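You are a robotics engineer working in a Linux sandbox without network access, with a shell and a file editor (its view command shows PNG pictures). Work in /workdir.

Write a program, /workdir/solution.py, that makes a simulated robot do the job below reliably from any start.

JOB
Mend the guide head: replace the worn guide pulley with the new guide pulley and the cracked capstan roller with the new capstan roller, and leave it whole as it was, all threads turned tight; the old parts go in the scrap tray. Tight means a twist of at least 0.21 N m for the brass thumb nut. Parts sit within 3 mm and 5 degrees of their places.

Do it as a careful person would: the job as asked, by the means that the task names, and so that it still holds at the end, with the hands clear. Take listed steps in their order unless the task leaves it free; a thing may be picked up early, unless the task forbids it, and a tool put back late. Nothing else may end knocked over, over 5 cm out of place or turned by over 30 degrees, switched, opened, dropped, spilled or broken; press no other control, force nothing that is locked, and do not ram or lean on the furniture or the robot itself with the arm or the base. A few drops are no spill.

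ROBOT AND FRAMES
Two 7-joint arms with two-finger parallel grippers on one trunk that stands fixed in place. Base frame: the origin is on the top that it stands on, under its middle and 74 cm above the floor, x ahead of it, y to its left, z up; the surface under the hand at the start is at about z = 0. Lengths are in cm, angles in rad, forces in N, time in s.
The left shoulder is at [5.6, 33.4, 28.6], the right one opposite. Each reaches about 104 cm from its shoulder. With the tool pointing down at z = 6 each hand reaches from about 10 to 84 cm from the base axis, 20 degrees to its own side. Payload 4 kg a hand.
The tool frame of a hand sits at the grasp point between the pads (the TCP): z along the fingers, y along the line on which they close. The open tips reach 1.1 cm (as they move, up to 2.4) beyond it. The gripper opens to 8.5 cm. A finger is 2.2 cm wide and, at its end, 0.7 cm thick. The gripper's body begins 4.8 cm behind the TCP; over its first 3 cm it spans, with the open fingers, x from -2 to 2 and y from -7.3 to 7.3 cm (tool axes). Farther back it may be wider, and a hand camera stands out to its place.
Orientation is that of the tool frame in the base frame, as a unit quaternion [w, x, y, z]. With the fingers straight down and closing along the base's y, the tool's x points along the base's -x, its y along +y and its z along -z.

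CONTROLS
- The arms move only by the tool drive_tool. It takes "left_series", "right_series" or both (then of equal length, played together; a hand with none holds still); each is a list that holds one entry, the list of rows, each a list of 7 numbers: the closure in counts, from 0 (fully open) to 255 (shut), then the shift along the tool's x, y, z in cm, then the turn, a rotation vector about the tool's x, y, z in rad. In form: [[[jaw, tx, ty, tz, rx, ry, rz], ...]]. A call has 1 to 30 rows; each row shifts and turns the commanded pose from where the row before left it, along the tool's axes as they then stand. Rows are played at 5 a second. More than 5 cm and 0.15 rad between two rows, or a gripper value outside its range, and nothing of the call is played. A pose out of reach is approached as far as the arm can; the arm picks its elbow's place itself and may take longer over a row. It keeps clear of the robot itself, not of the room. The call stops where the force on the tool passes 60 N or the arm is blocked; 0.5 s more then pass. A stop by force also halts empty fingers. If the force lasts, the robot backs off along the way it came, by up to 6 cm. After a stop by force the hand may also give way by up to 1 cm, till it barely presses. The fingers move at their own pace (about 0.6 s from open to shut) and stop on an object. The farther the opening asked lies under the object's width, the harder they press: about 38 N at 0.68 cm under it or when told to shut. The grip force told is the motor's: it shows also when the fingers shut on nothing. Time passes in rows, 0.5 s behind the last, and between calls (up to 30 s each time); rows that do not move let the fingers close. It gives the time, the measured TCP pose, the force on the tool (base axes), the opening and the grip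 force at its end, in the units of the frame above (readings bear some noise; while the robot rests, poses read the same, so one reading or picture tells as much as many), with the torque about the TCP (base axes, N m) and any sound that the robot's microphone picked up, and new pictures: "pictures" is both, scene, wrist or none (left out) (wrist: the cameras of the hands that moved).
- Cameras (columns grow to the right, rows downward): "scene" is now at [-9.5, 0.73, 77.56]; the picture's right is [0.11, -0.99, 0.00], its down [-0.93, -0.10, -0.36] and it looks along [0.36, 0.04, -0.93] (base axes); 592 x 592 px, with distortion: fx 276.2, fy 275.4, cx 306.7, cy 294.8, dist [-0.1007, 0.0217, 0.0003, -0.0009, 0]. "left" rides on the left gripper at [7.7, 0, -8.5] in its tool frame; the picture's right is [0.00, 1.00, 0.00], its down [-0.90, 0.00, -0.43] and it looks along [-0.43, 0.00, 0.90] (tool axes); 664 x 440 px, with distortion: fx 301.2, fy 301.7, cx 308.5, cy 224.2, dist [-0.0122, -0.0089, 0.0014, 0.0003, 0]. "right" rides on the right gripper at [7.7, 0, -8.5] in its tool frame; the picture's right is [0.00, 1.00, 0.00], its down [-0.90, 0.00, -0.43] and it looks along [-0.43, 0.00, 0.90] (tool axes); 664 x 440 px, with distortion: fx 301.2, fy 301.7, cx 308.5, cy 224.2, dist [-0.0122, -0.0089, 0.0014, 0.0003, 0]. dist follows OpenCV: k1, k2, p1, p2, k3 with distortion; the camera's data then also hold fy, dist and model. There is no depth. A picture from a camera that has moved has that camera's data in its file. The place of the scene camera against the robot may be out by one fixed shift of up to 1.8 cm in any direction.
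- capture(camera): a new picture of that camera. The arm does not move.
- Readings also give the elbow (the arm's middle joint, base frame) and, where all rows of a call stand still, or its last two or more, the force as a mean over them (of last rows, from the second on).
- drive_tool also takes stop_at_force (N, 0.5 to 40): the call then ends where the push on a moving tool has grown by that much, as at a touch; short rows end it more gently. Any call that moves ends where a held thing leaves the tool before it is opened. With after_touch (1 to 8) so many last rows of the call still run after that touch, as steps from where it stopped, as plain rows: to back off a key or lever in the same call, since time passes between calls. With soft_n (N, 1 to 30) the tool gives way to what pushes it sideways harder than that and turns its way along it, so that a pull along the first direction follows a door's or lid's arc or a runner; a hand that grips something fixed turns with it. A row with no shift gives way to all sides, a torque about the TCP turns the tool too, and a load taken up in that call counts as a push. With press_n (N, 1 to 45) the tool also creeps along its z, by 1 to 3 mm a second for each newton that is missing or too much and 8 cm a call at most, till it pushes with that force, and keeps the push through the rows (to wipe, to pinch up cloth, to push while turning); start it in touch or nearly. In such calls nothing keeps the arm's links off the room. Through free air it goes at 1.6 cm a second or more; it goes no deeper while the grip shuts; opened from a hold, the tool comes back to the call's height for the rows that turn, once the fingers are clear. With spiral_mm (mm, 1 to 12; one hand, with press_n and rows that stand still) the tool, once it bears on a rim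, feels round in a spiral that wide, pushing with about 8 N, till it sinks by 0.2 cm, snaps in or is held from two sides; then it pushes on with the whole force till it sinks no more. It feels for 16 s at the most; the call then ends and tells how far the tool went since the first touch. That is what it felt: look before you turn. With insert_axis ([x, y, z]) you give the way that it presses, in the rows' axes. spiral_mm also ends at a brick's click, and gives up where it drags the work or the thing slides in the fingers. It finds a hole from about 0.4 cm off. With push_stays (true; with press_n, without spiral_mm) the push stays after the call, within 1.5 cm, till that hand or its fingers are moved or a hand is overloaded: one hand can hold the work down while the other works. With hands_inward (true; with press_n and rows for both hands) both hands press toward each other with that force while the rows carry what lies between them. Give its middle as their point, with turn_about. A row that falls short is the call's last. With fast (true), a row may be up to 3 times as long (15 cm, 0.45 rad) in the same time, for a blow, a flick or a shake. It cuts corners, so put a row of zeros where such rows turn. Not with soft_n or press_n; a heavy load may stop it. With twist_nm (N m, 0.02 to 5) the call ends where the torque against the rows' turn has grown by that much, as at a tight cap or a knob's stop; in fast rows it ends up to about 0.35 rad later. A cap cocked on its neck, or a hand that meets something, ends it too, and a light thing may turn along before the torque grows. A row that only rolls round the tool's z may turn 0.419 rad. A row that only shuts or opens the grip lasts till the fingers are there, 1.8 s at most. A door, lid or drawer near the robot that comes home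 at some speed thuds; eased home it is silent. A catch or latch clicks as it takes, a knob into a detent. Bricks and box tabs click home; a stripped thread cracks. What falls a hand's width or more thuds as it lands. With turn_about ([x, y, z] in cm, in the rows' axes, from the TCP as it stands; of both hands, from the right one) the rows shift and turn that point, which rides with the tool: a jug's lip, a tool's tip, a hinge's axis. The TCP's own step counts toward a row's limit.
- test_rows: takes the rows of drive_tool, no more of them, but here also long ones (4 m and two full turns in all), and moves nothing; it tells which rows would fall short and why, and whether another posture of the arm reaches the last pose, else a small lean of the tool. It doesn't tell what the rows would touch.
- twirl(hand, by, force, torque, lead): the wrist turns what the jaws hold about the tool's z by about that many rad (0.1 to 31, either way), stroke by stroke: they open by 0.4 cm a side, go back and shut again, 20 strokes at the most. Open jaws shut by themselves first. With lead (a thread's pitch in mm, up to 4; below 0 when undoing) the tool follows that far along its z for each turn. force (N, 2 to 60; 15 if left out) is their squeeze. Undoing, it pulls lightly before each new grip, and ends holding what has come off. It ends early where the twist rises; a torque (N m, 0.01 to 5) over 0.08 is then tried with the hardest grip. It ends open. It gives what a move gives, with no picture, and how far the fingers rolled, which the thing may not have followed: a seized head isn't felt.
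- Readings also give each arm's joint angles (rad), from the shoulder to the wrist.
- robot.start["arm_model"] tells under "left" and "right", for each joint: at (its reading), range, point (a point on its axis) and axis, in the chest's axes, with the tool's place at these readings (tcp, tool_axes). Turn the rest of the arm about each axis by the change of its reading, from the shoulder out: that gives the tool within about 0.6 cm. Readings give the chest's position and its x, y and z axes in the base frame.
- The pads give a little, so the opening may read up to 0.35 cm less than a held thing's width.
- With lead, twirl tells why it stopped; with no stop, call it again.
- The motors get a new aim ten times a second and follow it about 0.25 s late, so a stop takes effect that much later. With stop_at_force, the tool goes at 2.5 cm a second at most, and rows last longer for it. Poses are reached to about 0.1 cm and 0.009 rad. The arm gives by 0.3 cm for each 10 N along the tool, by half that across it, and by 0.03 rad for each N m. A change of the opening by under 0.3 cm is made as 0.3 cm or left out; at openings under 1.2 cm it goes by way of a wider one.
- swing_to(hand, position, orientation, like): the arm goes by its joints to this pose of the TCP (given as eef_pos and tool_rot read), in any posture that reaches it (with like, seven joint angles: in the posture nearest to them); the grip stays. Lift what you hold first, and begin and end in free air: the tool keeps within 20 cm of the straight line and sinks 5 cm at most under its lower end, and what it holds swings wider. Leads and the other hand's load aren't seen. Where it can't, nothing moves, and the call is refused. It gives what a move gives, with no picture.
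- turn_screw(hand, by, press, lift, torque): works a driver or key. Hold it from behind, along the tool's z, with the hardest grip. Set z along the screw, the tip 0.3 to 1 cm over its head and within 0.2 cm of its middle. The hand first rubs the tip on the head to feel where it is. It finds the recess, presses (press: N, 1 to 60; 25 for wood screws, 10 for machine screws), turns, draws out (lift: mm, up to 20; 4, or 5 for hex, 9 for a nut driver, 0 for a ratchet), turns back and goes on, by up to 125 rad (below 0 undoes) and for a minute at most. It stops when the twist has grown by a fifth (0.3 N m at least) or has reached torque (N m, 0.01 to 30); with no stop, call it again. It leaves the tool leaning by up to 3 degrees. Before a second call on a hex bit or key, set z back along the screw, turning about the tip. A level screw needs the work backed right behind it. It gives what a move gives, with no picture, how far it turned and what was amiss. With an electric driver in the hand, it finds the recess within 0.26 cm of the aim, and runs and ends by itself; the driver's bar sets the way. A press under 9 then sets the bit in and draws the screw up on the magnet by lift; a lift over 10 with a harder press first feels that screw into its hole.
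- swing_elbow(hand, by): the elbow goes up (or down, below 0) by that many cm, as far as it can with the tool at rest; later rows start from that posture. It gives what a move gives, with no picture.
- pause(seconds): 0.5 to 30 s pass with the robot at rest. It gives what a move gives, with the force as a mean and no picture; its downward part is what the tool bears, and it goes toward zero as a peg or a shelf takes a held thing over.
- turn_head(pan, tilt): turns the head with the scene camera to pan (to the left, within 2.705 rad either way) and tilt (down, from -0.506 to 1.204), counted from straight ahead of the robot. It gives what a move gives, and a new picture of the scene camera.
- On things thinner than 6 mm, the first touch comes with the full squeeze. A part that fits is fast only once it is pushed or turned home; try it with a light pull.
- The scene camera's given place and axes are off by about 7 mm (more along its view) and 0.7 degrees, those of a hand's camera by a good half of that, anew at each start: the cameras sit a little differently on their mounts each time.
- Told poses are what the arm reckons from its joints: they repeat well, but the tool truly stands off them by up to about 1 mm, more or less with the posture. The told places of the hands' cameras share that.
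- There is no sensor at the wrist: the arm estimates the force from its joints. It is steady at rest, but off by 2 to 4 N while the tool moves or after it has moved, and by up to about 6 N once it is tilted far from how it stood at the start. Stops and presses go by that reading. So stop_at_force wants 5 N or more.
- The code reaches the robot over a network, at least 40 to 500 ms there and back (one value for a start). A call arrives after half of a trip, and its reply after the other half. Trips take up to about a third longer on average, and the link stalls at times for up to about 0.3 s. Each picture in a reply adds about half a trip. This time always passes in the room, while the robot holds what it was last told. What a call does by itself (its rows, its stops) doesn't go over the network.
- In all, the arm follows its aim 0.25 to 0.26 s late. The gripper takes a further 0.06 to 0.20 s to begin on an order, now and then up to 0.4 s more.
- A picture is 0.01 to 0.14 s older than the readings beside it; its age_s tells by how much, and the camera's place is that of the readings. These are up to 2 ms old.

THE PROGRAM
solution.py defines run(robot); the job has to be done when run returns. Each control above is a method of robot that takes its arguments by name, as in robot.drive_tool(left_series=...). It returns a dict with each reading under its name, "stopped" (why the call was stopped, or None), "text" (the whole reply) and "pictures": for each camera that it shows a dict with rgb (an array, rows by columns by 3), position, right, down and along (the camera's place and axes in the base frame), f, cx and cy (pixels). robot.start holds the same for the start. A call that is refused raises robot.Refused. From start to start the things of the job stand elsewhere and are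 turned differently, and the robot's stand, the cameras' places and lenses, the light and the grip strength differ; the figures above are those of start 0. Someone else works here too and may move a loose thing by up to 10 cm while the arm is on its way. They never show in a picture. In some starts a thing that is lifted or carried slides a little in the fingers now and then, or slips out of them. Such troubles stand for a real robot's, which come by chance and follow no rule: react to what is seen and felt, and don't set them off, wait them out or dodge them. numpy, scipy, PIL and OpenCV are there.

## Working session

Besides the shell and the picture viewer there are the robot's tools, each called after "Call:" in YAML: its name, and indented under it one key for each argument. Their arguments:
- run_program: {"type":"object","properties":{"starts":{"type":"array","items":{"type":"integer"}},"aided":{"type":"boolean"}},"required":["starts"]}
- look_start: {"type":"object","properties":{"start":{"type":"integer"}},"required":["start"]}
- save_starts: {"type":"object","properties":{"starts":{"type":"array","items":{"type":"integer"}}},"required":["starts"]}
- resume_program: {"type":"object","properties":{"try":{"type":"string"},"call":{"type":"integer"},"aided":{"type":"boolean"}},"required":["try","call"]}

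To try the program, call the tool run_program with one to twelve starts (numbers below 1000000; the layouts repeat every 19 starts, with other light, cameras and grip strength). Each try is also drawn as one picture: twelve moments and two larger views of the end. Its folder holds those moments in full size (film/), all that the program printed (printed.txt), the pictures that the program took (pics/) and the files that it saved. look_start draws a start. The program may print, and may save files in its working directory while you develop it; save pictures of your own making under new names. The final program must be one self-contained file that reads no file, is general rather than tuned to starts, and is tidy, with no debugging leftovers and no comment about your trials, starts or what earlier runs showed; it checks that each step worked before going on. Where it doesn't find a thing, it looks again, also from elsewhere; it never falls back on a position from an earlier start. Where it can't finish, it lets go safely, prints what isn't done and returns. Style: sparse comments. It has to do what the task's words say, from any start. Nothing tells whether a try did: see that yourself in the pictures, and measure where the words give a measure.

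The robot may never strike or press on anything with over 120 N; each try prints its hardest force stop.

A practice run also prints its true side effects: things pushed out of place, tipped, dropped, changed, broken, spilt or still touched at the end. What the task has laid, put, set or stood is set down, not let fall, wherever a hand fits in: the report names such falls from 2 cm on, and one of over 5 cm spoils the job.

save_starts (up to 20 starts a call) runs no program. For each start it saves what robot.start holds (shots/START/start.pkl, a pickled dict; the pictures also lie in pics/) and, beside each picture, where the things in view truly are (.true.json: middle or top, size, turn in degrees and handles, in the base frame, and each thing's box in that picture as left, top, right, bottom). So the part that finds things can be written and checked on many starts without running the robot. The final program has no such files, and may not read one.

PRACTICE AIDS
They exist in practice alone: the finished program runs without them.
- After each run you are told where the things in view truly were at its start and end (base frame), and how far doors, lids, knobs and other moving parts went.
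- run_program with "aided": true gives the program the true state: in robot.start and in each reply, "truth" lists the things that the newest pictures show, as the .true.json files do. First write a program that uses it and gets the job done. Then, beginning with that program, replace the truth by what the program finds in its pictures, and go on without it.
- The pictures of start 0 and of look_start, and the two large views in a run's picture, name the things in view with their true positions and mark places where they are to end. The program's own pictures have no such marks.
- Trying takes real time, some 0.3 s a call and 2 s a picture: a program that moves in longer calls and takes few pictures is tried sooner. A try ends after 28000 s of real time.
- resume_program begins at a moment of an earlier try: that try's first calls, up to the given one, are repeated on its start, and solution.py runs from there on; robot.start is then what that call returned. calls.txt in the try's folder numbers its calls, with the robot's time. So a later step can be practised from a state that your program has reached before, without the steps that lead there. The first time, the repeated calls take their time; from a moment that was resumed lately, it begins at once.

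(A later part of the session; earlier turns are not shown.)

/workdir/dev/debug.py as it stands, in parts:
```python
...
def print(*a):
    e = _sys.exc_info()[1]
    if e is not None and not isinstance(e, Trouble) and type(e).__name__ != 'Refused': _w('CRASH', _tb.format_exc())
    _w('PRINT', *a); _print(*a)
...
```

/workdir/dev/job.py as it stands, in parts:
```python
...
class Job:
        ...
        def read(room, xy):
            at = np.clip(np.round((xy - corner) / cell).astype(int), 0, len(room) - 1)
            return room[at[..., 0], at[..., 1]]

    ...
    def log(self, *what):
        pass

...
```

Call:
run_program:
  starts: [100,111,112,113,114,115,116,117,118,119,120,121]
  aided: false

```text
start 100: the program ran to its end; ended at 835 s after 462 calls; force stops 0; side effects: none; picture: runs/046_start100/film.png
truly, at the start (base frame, cm): guide pulley middle [30.5, 0.8, 2.3], turned -90.0 degrees; capstan roller middle [41.6, -6.9, 1.1], turned 117.0 degrees; guide pulley middle [25.8, -21.5, 1.1], turned -26.0 degrees; bridge bar middle [30.5, -5.0, 4.1], turned -90.0 degrees; brass thumb nut middle [30.5, 5.0, 5.3], turned -90.0 degrees; brass thumb nut middle [30.5, -15.0, 5.3], turned -90.0 degrees; worn guide pulley middle [30.5, -10.8, 2.3], turned -90.0 degrees; cracked capstan roller middle [30.5, -5.0, 2.3], turned -90.0 degrees; scrap tray top [31.0, 19.0, 0.4], turned -90.0 degrees; leaflet middle [61.3, 1.0, 13.3], turned -96.0 degrees; scrap tray middle [31.0, 19.0, 1.8], turned -90.0 degrees; guide head plate middle [30.5, -5.0, 2.7], turned -90.0 degrees; unpolished connector middle [24.0, 37.1, 3.6], turned -90.0 degrees; clamp knob middle [34.0, 41.5, 1.0], turned 0.0 degrees; unpolished connector middle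 [24.0, 40.3, 3.6], turned -90.0 degrees; unpolished connector middle [24.0, 43.5, 3.6], turned -90.0 degrees
truly, at the end (base frame, cm): guide pulley middle [30.7, 0.9, 2.3], turned -89.0 degrees; capstan roller middle [30.8, -4.9, 2.3], turned 162.0 degrees; guide pulley middle [30.8, -10.8, 2.3], turned -26.0 degrees; bridge bar middle [30.7, -4.9, 4.1], turned -89.0 degrees; brass thumb nut middle [30.7, 5.1, 5.3], turned 63.0 degrees; brass thumb nut middle [30.9, -14.9, 5.3], turned 53.0 degrees; worn guide pulley middle [28.4, 16.4, 1.5], turned -90.0 degrees; cracked capstan roller middle [33.7, 21.3, 1.5], turned -90.0 degrees; scrap tray top [31.0, 19.0, 0.4], turned -90.0 degrees; eight-way polishing jig middle [30.5, 65.0, 5.6], turned -90.0 degrees; leaflet middle [56.9, 65.0, 13.3], turned -90.0 degrees; unpolished connector middle [24.0, 49.9, 3.6], turned -90.0 degrees; brass collar middle [34.0, 50.5, 0.6], turned 0.0 degrees; unpolished connector middle [24.0, 46.7, 3.6], turned -90.0 degrees; star clamp middle [35.0, 82.0, 1.7], turned -80.0 degrees; unpolished connector middle [24.0, 43.5, 3.6], turned -90.0 degrees
The guide head is mended.

start 111: the program ran to its end; ended at 938 s after 446 calls; force stops 0; side effects: none; picture: runs/046_start111/film.png
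truly, at the start (base frame, cm): guide pulley middle [25.5, 20.8, 2.3], turned -90.0 degrees; capstan roller middle [14.4, 11.3, 1.1], turned 18.0 degrees; guide pulley middle [19.7, -4.3, 1.1], turned -32.0 degrees; bridge bar middle [25.5, 15.0, 4.1], turned -90.0 degrees; brass thumb nut middle [25.5, 25.0, 5.3], turned -90.0 degrees; brass thumb nut middle [25.5, 5.0, 5.3], turned -90.0 degrees; worn guide pulley middle [25.5, 9.2, 2.3], turned -90.0 degrees; cracked capstan roller middle [25.5, 15.0, 2.3], turned -90.0 degrees; scrap tray top [26.0, 39.0, 0.4], turned -90.0 degrees; leaflet middle [48.9, 23.4, 13.3], turned -93.0 degrees; guide head plate middle [25.5, 15.0, 2.7], turned -90.0 degrees; leaflet middle [51.9, 85.0, 13.3], turned -90.0 degrees; clamp knob middle [29.0, 61.5, 1.0], turned 0.0 degrees; unpolished connector middle [19.0, 69.9, 3.6], turned -90.0 degrees; scrap tray middle [26.0, 39.0, 1.8], turned -90.0 degrees; eight-way polishing jig middle [25.5, 85.0, 5.6], turned -90.0 degrees
truly, at the end (base frame, cm): guide pulley middle [24.5, 20.4, 2.3], turned -92.0 degrees; capstan roller middle [24.3, 14.6, 2.3], turned 63.0 degrees; guide pulley middle [24.2, 8.8, 2.3], turned -33.0 degrees; bridge bar middle [24.4, 14.7, 4.1], turned -91.0 degrees; brass thumb nut middle [24.6, 24.6, 5.3], turned 84.0 degrees; brass thumb nut middle [24.1, 4.6, 5.3], turned 71.0 degrees; worn guide pulley middle [23.3, 36.9, 1.5], turned -90.0 degrees; cracked capstan roller middle [28.7, 41.2, 1.5], turned -89.0 degrees; scrap tray top [26.0, 39.0, 0.4], turned -90.0 degrees; clamp knob middle [29.0, 61.5, 1.0], turned 0.0 degrees; brass collar middle [29.0, 70.5, 0.6], turned 0.0 degrees; unpolished connector middle [19.0, 60.3, 3.6], turned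 -90.0 degrees; leaflet middle [51.9, 85.0, 13.3], turned -90.0 degrees; eight-way polishing jig middle [25.5, 85.0, 5.6], turned -90.0 degrees
The guide head is mended.

start 112: the program ran to its end; ended at 812 s after 442 calls; force stops 0; side effects: none; picture: runs/046_start112/film.png
truly, at the start (base frame, cm): guide pulley middle [25.5, 5.8, 2.3], turned -90.0 degrees; capstan roller middle [15.7, 0.8, 1.1], turned -11.0 degrees; guide pulley middle [31.7, -20.7, 1.1], turned 172.0 degrees; bridge bar middle [25.5, 0.0, 4.1], turned -90.0 degrees; brass thumb nut middle [25.5, 10.0, 5.3], turned -90.0 degrees; brass thumb nut middle [25.5, -10.0, 5.3], turned -90.0 degrees; worn guide pulley middle [25.5, -5.8, 2.3], turned -90.0 degrees; cracked capstan roller middle [25.5, 0.0, 2.3], turned -90.0 degrees; scrap tray top [26.0, 24.0, 0.4], turned -90.0 degrees; leaflet middle [52.7, -10.7, 13.3], turned -88.0 degrees; scrap tray middle [26.0, 24.0, 1.8], turned -90.0 degrees; guide head plate middle [25.5, 0.0, 2.7], turned -90.0 degrees; clamp knob middle [29.0, 46.5, 1.0], turned 0.0 degrees; unpolished connector middle [19.0, 42.1, 3.6], turned -90.0 degrees
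truly, at the end (base frame, cm): guide pulley middle [25.3, 5.9, 2.3], turned -91.0 degrees; capstan roller middle [25.3, 0.1, 2.3], turned 64.0 degrees; guide pulley middle [25.3, -5.7, 2.3], turned 172.0 degrees; bridge bar middle [25.4, 0.2, 4.1], turned -91.0 degrees; brass thumb nut middle [25.4, 10.1, 5.3], turned 103.0 degrees; brass thumb nut middle [25.3, -9.9, 5.3], turned 54.0 degrees; worn guide pulley middle [23.3, 21.4, 1.5], turned -90.0 degrees; cracked capstan roller middle [28.7, 25.7, 1.5], turned -91.0 degrees; scrap tray top [26.0, 24.0, 0.4], turned -90.0 degrees; leaflet middle [51.9, 70.0, 13.3], turned -90.0 degrees; eight-way polishing jig middle [25.5, 70.0, 5.6], turned -90.0 degrees; brass collar middle [29.0, 55.5, 0.6], turned 0.0 degrees; clamp knob middle [29.0, 46.5, 1.0], turned 0.0 degrees; unpolished connector middle [19.0, 42.1, 3.6], turned -90.0 degrees
The guide head is mended.

start 113: the program ran to its end; ended at 932 s after 487 calls; force stops 0; side effects: none; picture: runs/046_start113/film.png
truly, at the start (base frame, cm): guide pulley middle [20.5, 5.8, 2.3], turned -90.0 degrees; capstan roller middle [4.9, -23.4, 1.1], turned 88.0 degrees; guide pulley middle [33.4, -3.0, 1.1], turned 127.0 degrees; bridge bar middle [20.5, 0.0, 4.1], turned -90.0 degrees; brass thumb nut middle [20.5, 10.0, 5.3], turned -90.0 degrees; brass thumb nut middle [20.5, -10.0, 5.3], turned -90.0 degrees; worn guide pulley middle [20.5, -5.8, 2.3], turned -90.0 degrees; cracked capstan roller middle [20.5, 0.0, 2.3], turned -90.0 degrees; scrap tray top [21.0, 24.0, 0.4], turned -90.0 degrees; leaflet middle [50.6, 2.1, 13.3], turned -94.0 degrees; scrap tray middle [21.0, 24.0, 1.8], turned -90.0 degrees; clamp knob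 middle [24.0, 46.5, 1.0], turned 0.0 degrees; guide head plate middle [20.5, 0.0, 2.7], turned -90.0 degrees; patching chart middle [79.1, -13.0, 13.3], turned 90.0 degrees
truly, at the end (base frame, cm): guide pulley middle [20.2, 5.4, 2.3], turned -90.0 degrees; capstan roller middle [20.2, -0.4, 2.3], turned 102.0 degrees; guide pulley middle [20.3, -6.2, 2.3], turned 82.0 degrees; bridge bar middle [20.2, -0.4, 4.1], turned -90.0 degrees; brass thumb nut middle [20.2, 9.7, 5.3], turned 50.0 degrees; brass thumb nut middle [20.3, -10.3, 5.3], turned 112.0 degrees; worn guide pulley middle [17.9, 22.1, 1.5], turned -90.0 degrees; cracked capstan roller middle [23.7, 26.2, 1.5], turned -90.0 degrees; scrap tray top [21.0, 24.0, 0.4], turned -90.0 degrees; leaflet middle [46.9, 70.0, 13.3], turned -90.0 degrees; eight-way polishing jig middle [20.5, 70.0, 5.6], turned -90.0 degrees; clamp knob middle [24.0, 46.5, 1.0], turned 0.0 degrees; unpolished connector middle [14.0, 85.1, 3.6], turned -90.0 degrees
The guide head is mended.

start 114: the program ran to its end; ended at 987 s after 445 calls; force stops 0; side effects: none; picture: runs/046_start114/film.png
truly, at the start (base frame, cm): guide pulley middle [30.5, 10.8, 2.3], turned -90.0 degrees; capstan roller middle [30.3, -11.5, 1.1], turned -94.0 degrees; guide pulley middle [44.6, -7.6, 1.1], turned 57.0 degrees; bridge bar middle [30.5, 5.0, 4.1], turned -90.0 degrees; brass thumb nut middle [30.5, 15.0, 5.3], turned -90.0 degrees; brass thumb nut middle [30.5, -5.0, 5.3], turned -90.0 degrees; worn guide pulley middle [30.5, -0.8, 2.3], turned -90.0 degrees; cracked capstan roller middle [30.5, 5.0, 2.3], turned -90.0 degrees; scrap tray top [31.0, 29.0, 0.4], turned -90.0 degrees; leaflet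 middle [61.6, 2.1, 13.3], turned -96.0 degrees; scrap tray middle [31.0, 29.0, 1.8], turned -90.0 degrees; clamp knob middle [34.0, 51.5, 1.0], turned 0.0 degrees; guide head plate middle [30.5, 5.0, 2.7], turned -90.0 degrees; unpolished connector middle [24.0, 56.7, 3.6], turned -90.0 degrees; brass collar middle [34.0, 60.5, 0.6], turned 0.0 degrees; unpolished connector middle [24.0, 59.9, 3.6], turned -90.0 degrees
truly, at the end (base frame, cm): guide pulley middle [30.9, 10.5, 2.3], turned -89.0 degrees; capstan roller middle [31.0, 4.7, 2.3], turned -94.0 degrees; guide pulley middle [31.0, -1.1, 2.3], turned 12.0 degrees; bridge bar middle [31.0, 4.8, 4.1], turned -89.0 degrees; brass thumb nut middle [30.9, 14.7, 5.3], turned 13.0 degrees; brass thumb nut middle [31.1, -5.3, 5.3], turned 56.0 degrees; worn guide pulley middle [28.4, 26.9, 1.5], turned -92.0 degrees; cracked capstan roller middle [33.8, 31.3, 1.5], turned -91.0 degrees; scrap tray top [31.0, 29.0, 0.4], turned -90.0 degrees; unpolished connector middle [24.0, 59.9, 3.6], turned -90.0 degrees; eight-way polishing jig middle [30.5, 75.0, 5.6], turned -90.0 degrees; unpolished connector middle [24.0, 56.7, 3.6], turned -90.0 degrees; brass collar middle [34.0, 60.5, 0.6], turned 0.0 degrees; unpolished connector middle [24.0, 53.5, 3.6], turned -90.0 degrees; leaflet middle [56.9, 75.0, 13.3], turned -90.0 degrees; unpolished connector middle [24.0, 50.3, 3.6], turned -90.0 degrees
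The guide head is mended.

start 115: the program ran to its end; ended at 1020 s after 508 calls; force stops 0; side effects: none; picture: runs/046_start115/film.png
truly, at the start (base frame, cm): guide pulley middle [30.5, 15.8, 2.3], turned -90.0 degrees; capstan roller middle [28.2, -24.4, 1.1], turned -176.0 degrees; guide pulley middle [16.7, -15.9, 1.1], turned 55.0 degrees; bridge bar middle [30.5, 10.0, 4.1], turned -90.0 degrees; brass thumb nut middle [30.5, 20.0, 5.3], turned -90.0 degrees; brass thumb nut middle [30.5, 0.0, 5.3], turned -90.0 degrees; worn guide pulley middle [30.5, 4.2, 2.3], turned -90.0 degrees; cracked capstan roller middle [30.5, 10.0, 2.3], turned -90.0 degrees; scrap tray top [31.0, 34.0, 0.4], turned -90.0 degrees; guide head plate middle [30.5, 10.0, 2.7], turned -90.0 degrees; leaflet middle [60.5, 2.3, 13.3], turned -78.0 degrees; scrap tray middle [31.0, 34.0, 1.8], turned -90.0 degrees; clamp knob middle [34.0, 56.5, 1.0], turned 0.0 degrees; unpolished connector middle [24.0, 52.1, 3.6], turned -90.0 degrees; brass collar middle [34.0, 65.5, 0.6], turned 0.0 degrees
truly, at the end (base frame, cm): guide pulley middle [30.5, 15.7, 2.3], turned -89.0 degrees; capstan roller middle [30.6, 9.9, 2.3], turned -176.0 degrees; guide pulley middle [30.7, 4.1, 2.3], turned 55.0 degrees; bridge bar middle [30.6, 9.9, 4.1], turned -89.0 degrees; brass thumb nut middle [30.4, 19.9, 5.3], turned 77.0 degrees; brass thumb nut middle [30.8, -0.1, 5.3], turned 57.0 degrees; worn guide pulley middle [28.4, 31.9, 1.5], turned -96.0 degrees; cracked capstan roller middle [33.7, 36.2, 1.5], turned -92.0 degrees; scrap tray top [31.0, 34.0, 0.4], turned -90.0 degrees; unpolished connector middle [24.0, 64.9, 3.6], turned -90.0 degrees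; unpolished connector middle [24.0, 61.7, 3.6], turned -90.0 degrees; unpolished connector middle [24.0, 58.5, 3.6], turned -90.0 degrees; brass collar middle [34.0, 65.5, 0.6], turned 0.0 degrees; unpolished connector middle [24.0, 55.3, 3.6], turned -90.0 degrees; clamp knob middle [34.0, 56.5, 1.0], turned 0.0 degrees; unpolished connector middle [24.0, 52.1, 3.6], turned -90.0 degrees
mount new capstan roller: it is not seen on its seat
mount new capstan roller: it has slid back onto the guide head
The guide head is mended.

start 116: the program ran to its end; ended at 878 s after 490 calls; force stops 0; side effects: none; picture: runs/046_start116/film.png
truly, at the start (base frame, cm): guide pulley middle [30.5, 15.8, 2.3], turned -90.0 degrees; capstan roller middle [29.3, -12.0, 1.1], turned -62.0 degrees; guide pulley middle [40.3, -11.8, 1.1], turned 30.0 degrees; bridge bar middle [30.5, 10.0, 4.1], turned -90.0 degrees; brass thumb nut middle [30.5, 20.0, 5.3], turned -90.0 degrees; brass thumb nut middle [30.5, 0.0, 5.3], turned -90.0 degrees; worn guide pulley middle [30.5, 4.2, 2.3], turned -90.0 degrees; cracked capstan roller middle [30.5, 10.0, 2.3], turned -90.0 degrees; scrap tray top [31.0, 34.0, 0.4], turned -90.0 degrees; leaflet middle [54.2, 17.0, 13.3], turned -98.0 degrees; guide head plate middle [30.5, 10.0, 2.7], turned -90.0 degrees; scrap tray middle [31.0, 34.0, 1.8], turned -90.0 degrees; clamp knob middle [34.0, 56.5, 1.0], turned 0.0 degrees; unpolished connector middle [24.0, 52.1, 3.6], turned -90.0 degrees; brass collar middle [34.0, 65.5, 0.6], turned 0.0 degrees; leaflet middle [56.9, 80.0, 13.3], turned -90.0 degrees
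truly, at the end (base frame, cm): guide pulley middle [30.8, 15.2, 2.3], turned -91.0 degrees; capstan roller middle [30.8, 9.4, 2.3], turned -64.0 degrees; guide pulley middle [30.8, 3.6, 2.3], turned 78.0 degrees; bridge bar middle [30.8, 9.4, 4.1], turned -90.0 degrees; brass thumb nut middle [30.7, 19.4, 5.3], turned 70.0 degrees; brass thumb nut middle [30.8, -0.6, 5.3], turned 60.0 degrees; worn guide pulley middle [28.4, 31.7, 1.5], turned -90.0 degrees; cracked capstan roller middle [33.7, 36.3, 1.5], turned -91.0 degrees; scrap tray top [31.0, 34.0, 0.4], turned -90.0 degrees; unpolished connector middle [24.0, 64.9, 3.6], turned -90.0 degrees; unpolished connector middle [24.0, 61.7, 3.6], turned -90.0 degrees; unpolished connector middle [24.0, 58.5, 3.6], turned -90.0 degrees; brass collar middle [34.0, 65.5, 0.6], turned 0.0 degrees; unpolished connector middle [24.0, 55.3, 3.6], turned -90.0 degrees; clamp knob middle [34.0, 56.5, 1.0], turned 0.0 degrees; unpolished connector middle [24.0, 52.1, 3.6], turned -90.0 degrees
mount new guide pulley: it is not where it was seen
mount new capstan roller: it slipped out of the fingers
The guide head is mended.

start 117: the program ran to its end; ended at 924 s after 474 calls; force stops 0; side effects: none; picture: runs/046_start117/film.png
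truly, at the start (base frame, cm): guide pulley middle [30.5, 20.8, 2.3], turned -90.0 degrees; capstan roller middle [18.2, -4.0, 1.1], turned -36.0 degrees; guide pulley middle [18.1, -12.5, 1.1], turned -146.0 degrees; bridge bar middle [30.5, 15.0, 4.1], turned -90.0 degrees; brass thumb nut middle [30.5, 25.0, 5.3], turned -90.0 degrees; brass thumb nut middle [30.5, 5.0, 5.3], turned -90.0 degrees; worn guide pulley middle [30.5, 9.2, 2.3], turned -90.0 degrees; cracked capstan roller middle [30.5, 15.0, 2.3], turned -90.0 degrees; scrap tray top [31.0, 39.0, 0.4], turned -90.0 degrees; leaflet middle [55.7, 12.3, 13.3], turned -78.0 degrees; guide head plate middle [30.5, 15.0, 2.7], turned -90.0 degrees; clamp knob middle [34.0, 61.5, 1.0], turned 0.0 degrees; scrap tray middle [31.0, 39.0, 1.8], turned -90.0 degrees; brass collar middle [34.0, 70.5, 0.6], turned 0.0 degrees; leaflet middle [56.9, 85.0, 13.3], turned -90.0 degrees
truly, at the end (base frame, cm): guide pulley middle [30.5, 20.4, 2.3], turned -90.0 degrees; capstan roller middle [30.4, 14.6, 2.3], turned -51.0 degrees; guide pulley middle [30.4, 8.8, 2.3], turned -175.0 degrees; bridge bar middle [30.5, 14.7, 4.1], turned -90.0 degrees; brass thumb nut middle [30.5, 24.6, 5.3], turned 88.0 degrees; brass thumb nut middle [30.4, 4.6, 5.3], turned 7.0 degrees; worn guide pulley middle [28.4, 36.7, 1.5], turned -90.0 degrees; cracked capstan roller middle [33.7, 41.2, 1.5], turned -89.0 degrees; scrap tray top [31.0, 39.0, 0.4], turned -90.0 degrees; unpolished connector middle [24.0, 63.5, 3.6], turned -90.0 degrees; unpolished connector middle [24.0, 60.3, 3.6], turned -90.0 degrees; clamp knob middle [34.0, 61.5, 1.0], turned 0.0 degrees; unpolished connector middle [24.0, 57.1, 3.6], turned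 -90.0 degrees; brass collar middle [34.0, 70.5, 0.6], turned 0.0 degrees; eight-way polishing jig middle [30.5, 85.0, 5.6], turned -90.0 degrees; leaflet middle [56.9, 85.0, 13.3], turned -90.0 degrees
screw_on brass thumb nut: it is not where it was seen
The guide head is mended.

start 118: the program ran to its end; ended at 953 s after 532 calls; force stops 0; side effects: none; picture: runs/046_start118/film.png
truly, at the start (base frame, cm): guide pulley middle [25.5, 20.8, 2.3], turned -90.0 degrees; capstan roller middle [27.7, -3.4, 1.1], turned 33.0 degrees; guide pulley middle [13.4, 6.1, 1.1], turned 121.0 degrees; bridge bar middle [25.5, 15.0, 4.1], turned -90.0 degrees; brass thumb nut middle [25.5, 25.0, 5.3], turned -90.0 degrees; brass thumb nut middle [25.5, 5.0, 5.3], turned -90.0 degrees; worn guide pulley middle [25.5, 9.2, 2.3], turned -90.0 degrees; cracked capstan roller middle [25.5, 15.0, 2.3], turned -90.0 degrees; scrap tray top [26.0, 39.0, 0.4], turned -90.0 degrees; clamp knob middle [29.0, 61.5, 1.0], turned 0.0 degrees; leaflet middle [51.9, 85.0, 13.3], turned -90.0 degrees; leaflet middle [55.0, 24.3, 13.3], turned -82.0 degrees; guide head plate middle [25.5, 15.0, 2.7], turned -90.0 degrees; scrap tray middle [26.0, 39.0, 1.8], turned -90.0 degrees; unpolished connector middle [19.0, 69.9, 3.6], turned -90.0 degrees; eight-way polishing jig middle [25.5, 85.0, 5.6], turned -90.0 degrees
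truly, at the end (base frame, cm): guide pulley middle [24.6, 20.4, 2.3], turned -82.0 degrees; capstan roller middle [25.4, 14.6, 2.3], turned 63.0 degrees; guide pulley middle [26.2, 8.9, 2.3], turned 158.0 degrees; bridge bar middle [25.4, 14.6, 4.1], turned -82.0 degrees; brass thumb nut middle [24.0, 24.5, 5.3], turned 54.0 degrees; brass thumb nut middle [26.8, 4.7, 5.3], turned 64.0 degrees; worn guide pulley middle [23.3, 36.8, 1.5], turned -95.0 degrees; cracked capstan roller middle [28.6, 41.3, 1.5], turned -90.0 degrees; scrap tray top [26.0, 39.0, 0.4], turned -90.0 degrees; clamp knob middle [29.0, 61.5, 1.0], turned 0.0 degrees; brass collar middle [29.0, 70.5, 0.6], turned 0.0 degrees; leaflet middle [51.9, 85.0, 13.3], turned -90.0 degrees; eight-way polishing jig middle [25.5, 85.0, 5.6], turned -90.0 degrees
set_aside bridge bar: it slipped out of the fingers
set_aside bridge bar: the fingers did not close on it
scrap cracked capstan roller: it slipped out of the fingers
scrap cracked capstan roller: it has slid back onto the guide head
The guide head is mended.

start 119: the program ran to its end; ended at 904 s after 477 calls; force stops 0; side effects: none; picture: runs/046_start119/film.png
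truly, at the start (base frame, cm): guide pulley middle [30.5, 0.8, 2.3], turned -90.0 degrees; capstan roller middle [41.6, -6.9, 1.1], turned 117.0 degrees; guide pulley middle [25.8, -21.5, 1.1], turned -26.0 degrees; bridge bar middle [30.5, -5.0, 4.1], turned -90.0 degrees; brass thumb nut middle [30.5, 5.0, 5.3], turned -90.0 degrees; brass thumb nut middle [30.5, -15.0, 5.3], turned -90.0 degrees; worn guide pulley middle [30.5, -10.8, 2.3], turned -90.0 degrees; cracked capstan roller middle [30.5, -5.0, 2.3], turned -90.0 degrees; scrap tray top [31.0, 19.0, 0.4], turned -90.0 degrees; leaflet middle [61.3, 1.0, 13.3], turned -96.0 degrees; scrap tray middle [31.0, 19.0, 1.8], turned -90.0 degrees; guide head plate middle [30.5, -5.0, 2.7], turned -90.0 degrees; unpolished connector middle [24.0, 37.1, 3.6], turned -90.0 degrees; clamp knob middle [34.0, 41.5, 1.0], turned 0.0 degrees; unpolished connector middle [24.0, 40.3, 3.6], turned -90.0 degrees; unpolished connector middle [24.0, 43.5, 3.6], turned -90.0 degrees
truly, at the end (base frame, cm): guide pulley middle [30.2, 0.9, 2.3], turned -90.0 degrees; capstan roller middle [30.1, -4.9, 2.3], turned 116.0 degrees; guide pulley middle [30.1, -10.7, 2.3], turned -72.0 degrees; bridge bar middle [30.2, -4.8, 4.1], turned -90.0 degrees; brass thumb nut middle [30.2, 5.1, 5.3], turned 68.0 degrees; brass thumb nut middle [30.0, -14.9, 5.3], turned 45.0 degrees; worn guide pulley middle [28.3, 17.0, 1.5], turned -90.0 degrees; cracked capstan roller middle [33.6, 21.2, 1.5], turned -90.0 degrees; scrap tray top [31.0, 19.0, 0.4], turned -90.0 degrees; eight-way polishing jig middle [30.5, 65.0, 5.6], turned -90.0 degrees; leaflet middle [56.9, 65.0, 13.3], turned -90.0 degrees; unpolished connector middle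 [24.0, 49.9, 3.6], turned -90.0 degrees; brass collar middle [34.0, 50.5, 0.6], turned 0.0 degrees; unpolished connector middle [24.0, 46.7, 3.6], turned -90.0 degrees; unpolished connector middle [24.0, 43.5, 3.6], turned -90.0 degrees; unpolished connector middle [24.0, 89.7, 3.6], turned -90.0 degrees
mount bridge bar: it did not go home
The guide head is mended.

start 120: the program ran to its end; ended at 934 s after 503 calls; force stops 0; side effects: none; picture: runs/046_start120/film.png
truly, at the start (base frame, cm): guide pulley middle [25.5, -4.2, 2.3], turned -90.0 degrees; capstan roller middle [22.6, -31.2, 1.1], turned -156.0 degrees; guide pulley middle [15.2, -1.3, 1.1], turned -133.0 degrees; bridge bar middle [25.5, -10.0, 4.1], turned -90.0 degrees; brass thumb nut middle [25.5, 0.0, 5.3], turned -90.0 degrees; brass thumb nut middle [25.5, -20.0, 5.3], turned -90.0 degrees; worn guide pulley middle [25.5, -15.8, 2.3], turned -90.0 degrees; cracked capstan roller middle [25.5, -10.0, 2.3], turned -90.0 degrees; scrap tray top [26.0, 14.0, 0.4], turned -90.0 degrees; leaflet middle [47.1, -21.0, 13.3], turned -98.0 degrees; scrap tray middle [26.0, 14.0, 1.8], turned -90.0 degrees; guide head plate middle [25.5, -10.0, 2.7], turned -90.0 degrees; clamp knob middle [29.0, 36.5, 1.0], turned 0.0 degrees; unpolished connector middle [19.0, 32.1, 3.6], turned -90.0 degrees
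truly, at the end (base frame, cm): guide pulley middle [25.4, -4.7, 2.3], turned -90.0 degrees; capstan roller middle [25.4, -10.6, 2.3], turned -110.0 degrees; guide pulley middle [25.4, -16.3, 2.3], turned -55.0 degrees; bridge bar middle [25.4, -10.5, 4.1], turned -90.0 degrees; brass thumb nut middle [25.5, -0.5, 5.3], turned 67.0 degrees; brass thumb nut middle [25.3, -20.5, 5.3], turned 25.0 degrees; worn guide pulley middle [23.7, 11.7, 1.5], turned -90.0 degrees; cracked capstan roller middle [28.6, 16.1, 1.5], turned -90.0 degrees; scrap tray top [26.0, 14.0, 0.4], turned -90.0 degrees; leaflet middle [51.9, 60.0, 13.3], turned -90.0 degrees; eight-way polishing jig middle [25.5, 60.0, 5.6], turned -90.0 degrees; star clamp middle [30.0, 77.0, 1.7], turned -80.0 degrees; brass collar middle [29.0, 45.5, 0.6], turned 0.0 degrees; unpolished connector middle [19.0, 41.7, 3.6], turned -90.0 degrees
set_aside brass thumb nut: it slipped out of the fingers
mount new guide pulley: it is not where it was seen
The guide head is mended.

start 121: the program ran to its end; ended at 936 s after 493 calls; force stops 0; side effects: none; picture: runs/046_start121/film.png
truly, at the start (base frame, cm): guide pulley middle [30.5, 0.8, 2.3], turned -90.0 degrees; capstan roller middle [23.6, -32.1, 1.1], turned 150.0 degrees; guide pulley middle [30.9, -21.9, 1.1], turned 121.0 degrees; bridge bar middle [30.5, -5.0, 4.1], turned -90.0 degrees; brass thumb nut middle [30.5, 5.0, 5.3], turned -90.0 degrees; brass thumb nut middle [30.5, -15.0, 5.3], turned -90.0 degrees; worn guide pulley middle [30.5, -10.8, 2.3], turned -90.0 degrees; cracked capstan roller middle [30.5, -5.0, 2.3], turned -90.0 degrees; scrap tray top [31.0, 19.0, 0.4], turned -90.0 degrees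; leaflet middle [58.3, -13.0, 13.3], turned -97.0 degrees; scrap tray middle [31.0, 19.0, 1.8], turned -90.0 degrees; guide head plate middle [30.5, -5.0, 2.7], turned -90.0 degrees; unpolished connector middle [24.0, 37.1, 3.6], turned -90.0 degrees; clamp knob middle [34.0, 41.5, 1.0], turned 0.0 degrees; unpolished connector middle [24.0, 40.3, 3.6], turned -90.0 degrees; unpolished connector middle [24.0, 43.5, 3.6], turned -90.0 degrees
truly, at the end (base frame, cm): guide pulley middle [30.5, 1.1, 2.3], turned -90.0 degrees; capstan roller middle [30.5, -4.7, 2.3], turned -167.0 degrees; guide pulley middle [30.5, -10.5, 2.3], turned 121.0 degrees; bridge bar middle [30.5, -4.7, 4.1], turned -90.0 degrees; brass thumb nut middle [30.5, 5.3, 5.3], turned 59.0 degrees; brass thumb nut middle [30.4, -14.7, 5.3], turned 52.0 degrees; worn guide pulley middle [28.3, 16.9, 1.5], turned -90.0 degrees; cracked capstan roller middle [33.7, 21.3, 1.5], turned -90.0 degrees; scrap tray top [31.0, 19.0, 0.4], turned -90.0 degrees; eight-way polishing jig middle [30.5, 65.0, 5.6], turned -90.0 degrees; leaflet middle [56.9, 65.0, 13.3], turned -90.0 degrees; unpolished connector middle [24.0, 49.9, 3.6], turned -90.0 degrees; brass collar middle [34.0, 50.5, 0.6], turned 0.0 degrees; unpolished connector middle [24.0, 46.7, 3.6], turned -90.0 degrees; unpolished connector middle [24.0, 43.5, 3.6], turned -90.0 degrees; clamp knob middle [34.0, 41.5, 1.0], turned 0.0 degrees
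mount new capstan roller: it slipped out of the fingers
The guide head is mended.
```

```bash
cd /workdir; grep -E "plate \[|STEP|PRINT|test|on to" runs/046_start118/log.txt | cut -c1-120 | awk '/plate \[/{split($0,a,"] "); if (a[3]+0==0) {print; next} d=a[3]-p; p=a[3]+0; if (d>0.7||d<-0.7) print; next} {print}'; grep -B8 -A10 "not seen on its seat" runs/046_start115/log.txt | cut -c1-170; grep -B8 -A3 "did not go home" runs/046_start119/log.txt | cut -c1-170
```

```text
[0 0s] STEP find the guide head, the tray and the new parts
[20 44s] STEP take off a thumb nut
[22 47s] plate [25.43 14.96] 269.96 seat moved [ 0.01 -0.01]
[65 166s] STEP take off a thumb nut
[110 293s] STEP take off the bridge bar
PRINT set_aside bridge bar: it slipped out of the fingers
PRINT set_aside bridge bar: the fingers did not close on it
[155 357s] STEP scrap the worn guide pulley
[177 389s] STEP fit the new guide pulley
[205 422s] STEP scrap the cracked capstan roller
PRINT scrap cracked capstan roller: it slipped out of the fingers
PRINT scrap cracked capstan roller: it has slid back onto the guide head
[263 509s] STEP fit the new capstan roller
[300 570s] plate [25.4  14.67] 278.28 seat moved [ 0.22 -0.14]
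[302 571s] STEP refit the bridge bar
[355 624s] STEP screw a thumb nut tight
[414 743s] test 46.18 [ 0.07 -0.    2.68] 0.06 True
[415 745s]   on to 76.18 0.63
[419 751s] test 1.01 [-0.09  0.04  2.7 ] -0.04 True
[420 753s]   on to 31.01 0.43
[424 758s] test 1.98 [-0.01 -0.03  2.7 ] -0.06 True
[425 760s]   on to 31.98 0.23
[429 765s] test 2.30 [-0.05  0.02  2.64] -0.14 True
[430 767s]   on to 32.30 0.43
[436 772s] STEP screw a thumb nut tight
[495 895s] test 40.75 [-0.05 -0.02  2.63] 0.11 True
[496 897s]   on to 70.75 0.35
[500 903s] test 1.84 [-0.01  0.02  2.71] -0.21 True
[501 905s]   on to 31.84 0.33
[505 909s] test 0.90 [-0.01  0.02  2.73] -0.04 True
[506 912s]   on to 30.90 0.23
[510 916s] test 2.28 [ 0.03 -0.    2.73] 0.23 True
[511 918s]   on to 32.28 0.25
[517 923s] STEP check the finished work
PRINT The guide head is mended.
[265 548s] hover [-0.03 -0.01  3.52]
[266 551s] push 1.75 [0.3 1.4 0.4] stopped in row 12 (right hand): the force on the tool changed by as much as was asked; the commanded pose now lies on the row's line, a
[267 555s] push 0.03 [-1.4 -1.5  9.5] None
[268 555s] inspect True [0.04 0.05 2.47] was [-0.03  0.09  2.47] tilt [-1.36  0.06] q 0.85 w 5.18 
[268 555s] seated [0.02 0.04 0.03] 0.47
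[274 565s] plate [30.65  9.84] 271.29 seat moved [-0.01 -0.04]
[276 568s]   seat error [-0.02 -0.17 -0.36]
[276 568s] check new capstan roller False q 1.00 
PRINT mount new capstan roller: it is not seen on its seat
[276 568s] RECOVER
[281 574s] plate [30.64  9.84] 271.37 seat moved [-0.01  0.01]
[292 594s] study new capstan roller [30.62  9.63  0.  ] 3 True q 0.90 [30.64  9.87  1.9 ] [0. 0. 1.] fallen False 
[296 612s] plate [30.66  9.85] 271.42 seat moved [0.02 0.  ]
[298 614s]   seat error [-0.   -0.14 -0.34]
[298 614s] check new capstan roller True q 1.00 
PRINT mount new capstan roller: it has slid back onto the guide head
[298 614s] RECOVER
[299 616s] STEP refit the bridge bar
[303 621s] plate [30.66  9.85] 271.30 seat moved [0. 0.]
[266 528s] spot bridge bar True from z 9.40 [ 43.75 -28.92   0.  ] q 1.00 
[268 529s] spot bridge bar True from z 4.33 [ 43.79 -28.9    0.  ] q 0.93 
[270 531s] spot bridge bar True from z 2.54 [ 43.77 -28.89   0.  ] q 0.89 
[274 538s] inspect True [-0.05 -0.07  2.63] was [-0.01  0.    2.59] tilt [-0.34 -0.06] q 0.92 w 2.41 
[278 542s] hover [-0.03 -0.02  2.06]
[279 544s] push 1.58 [ 2.   0.5 -1.4] stopped in row 5 (right hand): the force on the tool changed by as much as was asked; the commanded pose now lies on the row's line,
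[280 544s] inspect True [-0.04 -0.08  2.62] was [-0.05 -0.07  2.63] tilt [-0.16  0.03] q 0.93 w 2.41 
[280 544s] seated [0.05 0.09 1.59] 0.09
PRINT mount bridge bar: it did not go home
[280 544s] RECOVER
[285 549s] plate [30.21 -4.87] 269.70 seat moved [ 0.01 -0.  ]
[287 551s] inspect True [-0.07 -0.07  2.67] was [-0.04 -0.08  2.62] tilt [-0.17 -0.01] q 0.91 w 2.41 
```

View /workdir/runs/046_start118/film.png

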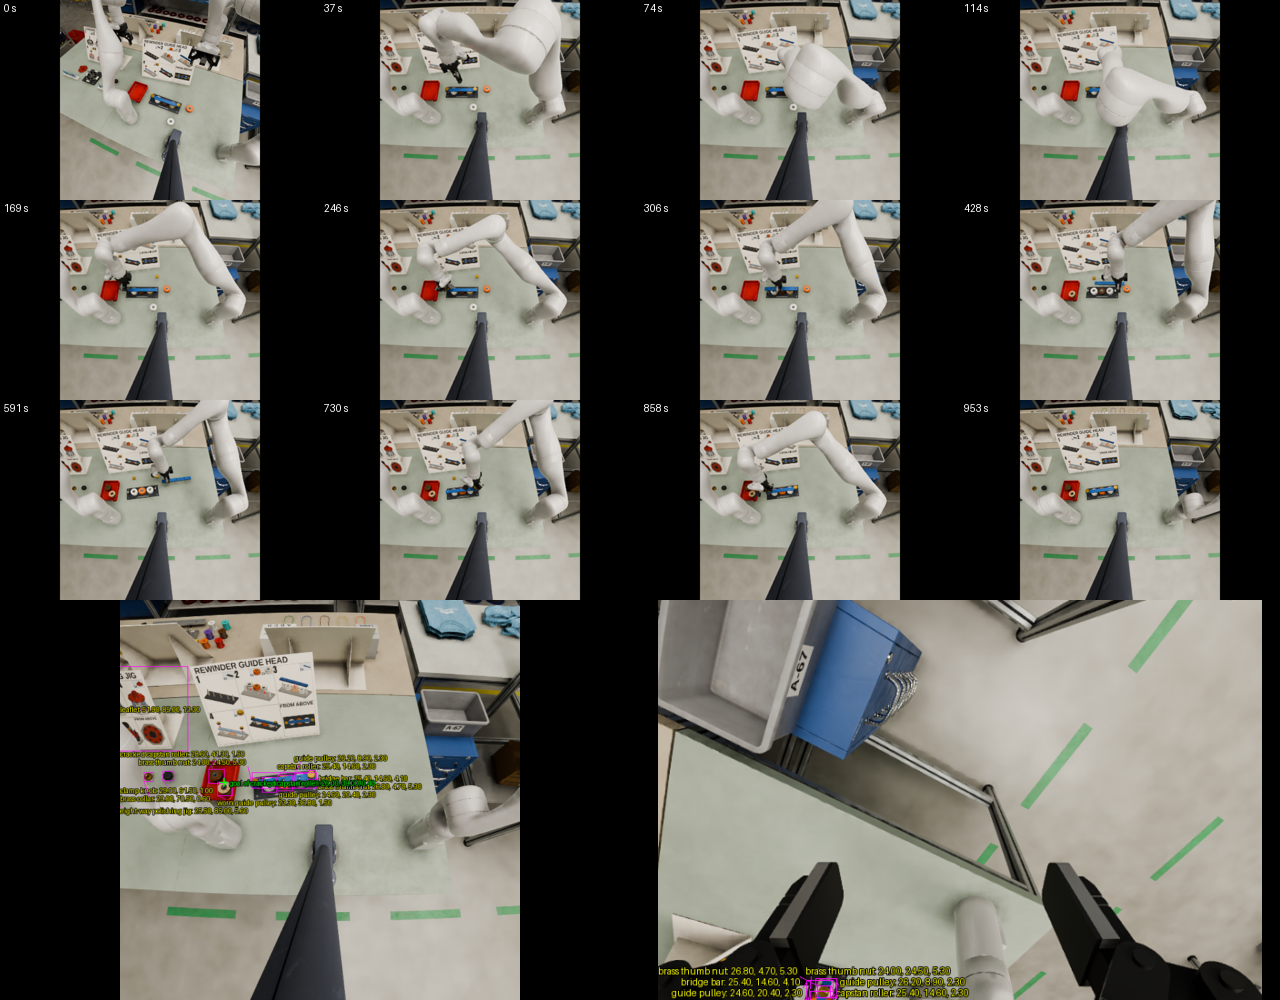

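```bash
cd /workdir; sed -n '/STEP fit the new capstan/,/STEP refit/p' runs/046_start118/log.txt | cut -c1-210; sed -n '263,302p' runs/046_start118/calls.txt | tr '\n' ';'; ls runs/046_start118/pics | grep png | tr '\n' ' ' | cut -c1-2500 | tail -c 1200
```

```text
[263 509s] STEP fit the new capstan roller
[267 515s] plate [25.18 14.81] 270.24 seat moved [-0.06 -0.  ]
[269 518s] spot new capstan roller True from z 20.02 [27.67 -3.36  0.  ] q 1.00 
[270 518s] spot bridge bar True from z 20.02 [33.02  9.9   0.  ] q 0.86 
[271 518s] grip right turn -30.00 lean 0.00 along 0 open 7.12 room 2.94 cost 0.06
[273 521s] spot new capstan roller True from z 9.36 [27.72 -3.38  0.  ] q 1.00 
[275 522s] spot new capstan roller True from z 5.43 [27.69 -3.39  0.  ] q 1.00 
[277 525s] spot new capstan roller True from z 2.35 [27.74 -3.36  0.  ] q 1.00 
[281 530s] inspect True [ 0.15 -0.04  2.62] was [ 0.03 -0.    2.38] tilt [0.02 0.07] q 1.00 w 5.08 
[285 533s] hover [ 0.01 -0.08  3.51]
[286 535s] push 2.93 [ 1.8  1.8 -0.9] stopped in row 6 (right hand): the force on the tool changed by as much as was asked; the commanded pose now lies on the row's line, as far along as the tool got
   # 287 555.80 the right tool went since the first touch: [0.16, -0.06, 0.0] [25.45, 14.66, 3.89] [32.97, 65.17, 37.96]
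[288 556s] inspect True [ 0.11 -0.05  2.62] was [ 0.15 -0.04  2.62] tilt [-0.13  0.06] q 0.85 w 5.08 
[288 556s] seated [ 0.23 -0.04  0.07] 0.19
[300 570s] plate [25.4  14.67] 278.28 seat moved [ 0.22 -0.14]
[302 571s]   seat error [-0.05 -0.01 -0.04]
[302 571s] check new capstan roller True q 0.96 
[302 571s] STEP refit the bridge bar
263 509.5 s capture;264 512.8 s drive_tool;265 512.9 s capture;266 514.9 s drive_tool;267 515.0 s capture;268 518.0 s drive_tool;269 518.1 s capture;270 518.3 s capture;271 518.9 s test_rows;272 521.1 s drive_tool;273 521.2 s capture;274 522.4 s drive_tool;275 522.4 s capture;276 524.7 s drive_tool;277 524.8 s capture;278 526.3 s drive_tool;279 527.8 s drive_tool;280 530.0 s drive_tool;281 530.0 s capture;282 530.9 s drive_tool;283 531.7 s drive_tool;284 532.5 s drive_tool;285 533.2 s drive_tool;286 535.0 s drive_tool;287 555.8 s drive_tool;288 555.9 s capture;289 557.8 s drive_tool;290 559.1 s drive_tool;291 560.7 s drive_tool;292 560.8 s capture;293 562.8 s drive_tool;294 562.9 s capture;295 564.9 s drive_tool;296 565.0 s capture;297 567.5 s drive_tool;298 567.6 s capture;299 569.6 s drive_tool;300 569.7 s capture;301 571.3 s drive_tool;302 571.3 s capture;ight.png 212_right.png 214_right.png 216_right.png 218_right.png 219_right.png 222_right.png 224_right.png 226_right.png 231_right.png 237_right.png 241_right.png 243_right.png 245_right.png 249_right.png 251_right.png 260_right.png 262_right.png 266_right.png 269_right.png 272_right.png 274_right.png 276_right.png 279_right.png 282_right.png 285_right.png 287_right.png 296_right.png 303_right.png 305_right.png 307_right.png 309_right.png 311_right.png 312_right.png 315_right.png 317_right.png 319_right.png 323_right.png 331_right.png 336_right.png 338_right.png 340_right.png 342_right.png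 344_right.png 346_right.png 348_right.png 350_right.png 352_right.png 353_right.png 356_right.png 358_right.png 360_right.png 365_right.png 372_right.png 374_right.png 375_right.png 378_right.png 380_right.png 382_right.png 386_right.png 392_right.png 396_right.png 399_right.png 401_right.png 403_right.png 405_right.png 408_right.png 410_right.png 412_right.png 416_right.png 484_right.png 486_right.png 488_right.png 490_right.png 493_right.png 495_right.png 497_right.png 501_right.png 568_right.png 570_right.png 572_right.png 574_right.png 576_right.png 578_right.png 580_right.png 582_right.png 
```

```bash
cd /workdir; for f in runs/03[0-9]_*/log.txt runs/04*/log.txt; do grep -H -B2 -A3 "since the first touch" $f | grep -v inspect | sed 's/stopped in row.*//; s/runs.//; s/.log.txt//' | cut -c1-150; done; echo; for f in runs/03[0-9]_*/log.txt runs/04*/log.txt; do grep -H "\] push" $f | awk '{ if ($4+0>0.25) print $0}' | sed 's/stopped in row.*//; s/runs.//; s/.log.txt//'| cut -c1-100; done | wc -l;  cat runs/03[0-9]_*/log.txt runs/04*/log.txt | grep -c hover
```

```text
035_start80-[239 482s] hover [0.04 0.03 3.53]
035_start80-[240 484s] push 2.78 [-0.7 -1.4  0.1] 
035_start80:   # 241 487.70 the right tool went since the first touch: [0.0, -0.06, -2.81] | 
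035_start80-[242 488s] seated [ 0.   -0.05 -0.02] 0.45
035_start80-[248 495s] plate [25.77 14.76] 270.24 seat moved [-0.01 -0.01]
035_start85-[243 501s] hover [0.05 0.08 3.63]
035_start85-[244 503s] push 2.89 [ 0.6 -2.4 -0.1] 
035_start85:   # 245 506.80 the right tool went since the first touch: [-0.04, -0.08, -2.91] | 
035_start85-[246 507s] seated [-0.03 -0.05 -0.02] 0.28
035_start85-[252 514s] plate [30.73  9.95] 270.22 seat moved [-0.04  0.03]
045_start109-[228 504s] hover [0.02 0.02 3.52]
045_start109-[229 506s] push 2.75 [0.9 1.6 1.5] 
045_start109:   # 230 521.70 the right tool went since the first touch: [-0.67, -0.77, -0.01] [24.64, 14.47, 3.59] [32.98, 65.15, 38.0]
045_start109-[231 522s] seated [-0.63 -0.72 -0.03] 0.99
045_start109-[237 530s] plate [24.65 14.41] 270.46 seat moved [-0.62 -0.71]
046_start111-[225 494s] hover [-0.05  0.01  3.54]
046_start111-[226 496s] push 2.85 [ 1.2  1.2 -0.4] 
046_start111:   # 227 509.10 the right tool went since the first touch: [-0.9, 0.03, 0.01] [24.49, 14.66, 3.64] [33.0, 65.14, 37.99]
046_start111-[228 509s] seated [-0.92 -0.05  0.01] 0.92
046_start111-[234 517s] plate [24.44 14.66] 268.72 seat moved [-0.93 -0.07]
046_start118-[285 533s] hover [ 0.01 -0.08  3.51]
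046_start118-[286 535s] push 2.93 [ 1.8  1.8 -0.9] 
046_start118:   # 287 555.80 the right tool went since the first touch: [0.16, -0.06, 0.0] [25.45, 14.66, 3.89] [32.97, 65.17, 37.96]
046_start118-[288 556s] seated [ 0.23 -0.04  0.07] 0.19
046_start118-[300 570s] plate [25.4  14.67] 278.28 seat moved [ 0.22 -0.14]

17
176
```

```bash
cd /workdir; for f in runs/03[0-9]_*/log.txt runs/04*/log.txt; do awk -v f=$f '/STEP/{step=$0; sub(/.*STEP /,"",step)} /\] hover/{line=$0; sub(/.*hover/,"",line); out=""; first=1} /\] push/{ if(first&&$4+0>0.25) show=1; first=0; out=out" push "$4} /first touch/{out=out" SPIRAL"} /\] seated/{ if(show){s=$0; sub(/.*seated/,"",s); print substr(f,6,13), step, line, out, "->", s}; show=0}' $f; done
```

```text
031_start66/l fit the new capstan roller  [0.02 0.05 3.46]  push 1.00 push 0.03 ->  [-0.01 -0.03  0.03] 0.17
035_start76/l fit the new capstan roller  [-0.05  0.03  3.55]  push 1.27 push -0.01 ->  [-0.02  0.02 -0.01] 0.41
035_start80/l fit the new capstan roller  [0.04 0.03 3.53]  push 2.78 SPIRAL ->  [ 0.   -0.05 -0.02] 0.45
035_start83/l fit the new capstan roller  [ 0.   -0.01  3.52]  push 1.66 push -0.00 ->  [-0.  -0.1  0. ] 1.79
035_start84/l fit the new capstan roller  [ 0.01 -0.04  3.51]  push 1.68 push -0.01 ->  [ 0.02 -0.03 -0.01] 0.18
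035_start85/l fit the new capstan roller  [0.05 0.08 3.63]  push 2.89 SPIRAL ->  [-0.03 -0.05 -0.02] 0.28
035_start86/l fit the new capstan roller  [ 0.02 -0.02  3.55]  push 0.42 push -0.01 ->  [ 0.05  0.06 -0.01] 0.32
039_start90/l fit the new capstan roller  [-0.01 -0.03  3.48]  push 2.00 push 0.01 ->  [0.03 0.01 0.01] 0.28
039_start92/l fit the new guide pulley  [ 0.02 -0.03  3.48]  push 1.63 push -0.01 ->  [ 0.04  0.02 -0.01] 0.93
039_start93/l refit the bridge bar  [ 0.02 -0.06  2.07]  push 1.51 ->  [ 0.03 -0.11  1.55] 0.15
045_start109/ fit the new capstan roller  [0.02 0.02 3.52]  push 2.75 SPIRAL ->  [-0.63 -0.72 -0.03] 0.99
045_start110/ fit the new capstan roller  [-0.02  0.01  3.54]  push 2.25 push 0.01 ->  [0.02 0.06 0.01] 0.10
046_start111/ fit the new capstan roller  [-0.05  0.01  3.54]  push 2.85 SPIRAL ->  [-0.92 -0.05  0.01] 0.92
046_start115/ fit the new capstan roller  [-0.03 -0.01  3.52]  push 1.75 push 0.03 ->  [0.02 0.04 0.03] 0.47
046_start118/ fit the new capstan roller  [ 0.01 -0.08  3.51]  push 2.93 SPIRAL ->  [ 0.23 -0.04  0.07] 0.19
046_start119/ refit the bridge bar  [-0.03 -0.02  2.06]  push 1.58 ->  [0.05 0.09 1.59] 0.09
046_start120/ fit the new capstan roller  [-0.   -0.03  3.53]  push 1.53 push 0.03 ->  [0.01 0.01 0.03] 0.43
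```

```bash
cd /workdir; cat > /tmp/a.py <<'EOF'
import glob,re,numpy as np,collections
np.set_printoptions(precision=2,suppress=True,linewidth=200)
D=collections.defaultdict(list)
for f in sorted(glob.glob('runs/03[1-9]_*/log.txt')+glob.glob('runs/04*/log.txt')):
    L=open(f).read().split('\n')
    for a,b in zip(L,L[1:]):
        if 'seat error' in a:
            e=np.array(re.findall(r'\[([^\]]*)\]',a)[1].split(),float)
            m=re.search(r'check (.*) (True|False) q ([\d.]+)',b)
            D[m[1]].append((*e,float(m[3]),m[2]=='True',f[5:17]))
for k,v in D.items():
    a=np.array([x[:4] for x in v])
    print(k,len(v),'\n mean',a.mean(0),'sd',a.std(0),'min',a.min(0),'max',a.max(0))
    print('  edge:',[(x[5],np.array(x[:4]),x[4]) for x in v if np.abs(x[:3]).max()>0.24 or x[3]<0.65])
# inspect + seated stats
S=[]
for f in sorted(glob.glob('runs/03[1-9]_*/log.txt')+glob.glob('runs/04*/log.txt')):
    for l in open(f):
        m=re.search(r'\] seated \[([^\]]*)\] ([\d.]+)',l)
        if m: S.append([*map(float,m[1].split()),float(m[2])])
S=np.array(S); S=S[S[:,2]<1]; print(len(S),np.percentile(S,[0,1,50,99,100],axis=0))
EOF
python3 /tmp/a.py
```

```text
bridge bar 115 
 mean [ 0.01  0.01 -0.05  0.81] sd [0.04 0.05 0.03 0.1 ] min [-0.08 -0.12 -0.18  0.65] max [0.09 0.11 0.03 0.94]
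  edge: []
new guide pulley 58 
 mean [ 0.01  0.   -0.04  0.98] sd [0.03 0.05 0.09 0.02] min [-0.07 -0.11 -0.31  0.94] max [0.06 0.09 0.08 1.  ]
  edge: [('046_start115', array([-0.  , -0.11, -0.31,  0.96]), True)]
new capstan roller 59 
 mean [-0.    0.   -0.05  0.98] sd [0.02 0.06 0.11 0.02] min [-0.05 -0.17 -0.36  0.94] max [0.05 0.1  0.11 1.  ]
  edge: [('031_start59/', array([ 0.  , -0.06, -0.26,  0.97]), True), ('031_start72/', array([ 0.02, -0.15, -0.27,  1.  ]), True), ('039_start95/', array([-0.01, -0.09, -0.28,  0.96]), True), ('046_start115', array([-0.02, -0.17, -0.36,  1.  ]), False), ('046_start115', array([-0.  , -0.14, -0.34,  1.  ]), True)]
brass thumb nut 112 
 mean [0.   0.05 0.   1.  ] sd [0.02 0.05 0.11 0.01] min [-0.06 -0.04 -0.19  0.93] max [0.07 0.19 0.35 1.  ]
  edge: [('031_start59/', array([0.  , 0.19, 0.28, 1.  ]), True), ('033_start72/', array([0.01, 0.19, 0.25, 1.  ]), True), ('039_start95/', array([0.01, 0.16, 0.27, 1.  ]), True), ('046_start119', array([0.02, 0.15, 0.35, 0.97]), True)]
cracked capstan roller 1 
 mean [ 0.04 -0.06 -0.06  0.96] sd [0. 0. 0. 0.] min [ 0.04 -0.06 -0.06  0.96] max [ 0.04 -0.06 -0.06  0.96]
  edge: []
174 [[-0.92 -0.72 -0.08  0.05]
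 [-0.23 -0.11 -0.07  0.07]
 [ 0.01  0.02  0.    0.4 ]
 [ 0.07  0.12  0.08  1.32]
 [ 0.23  0.16  0.21  1.79]]
```

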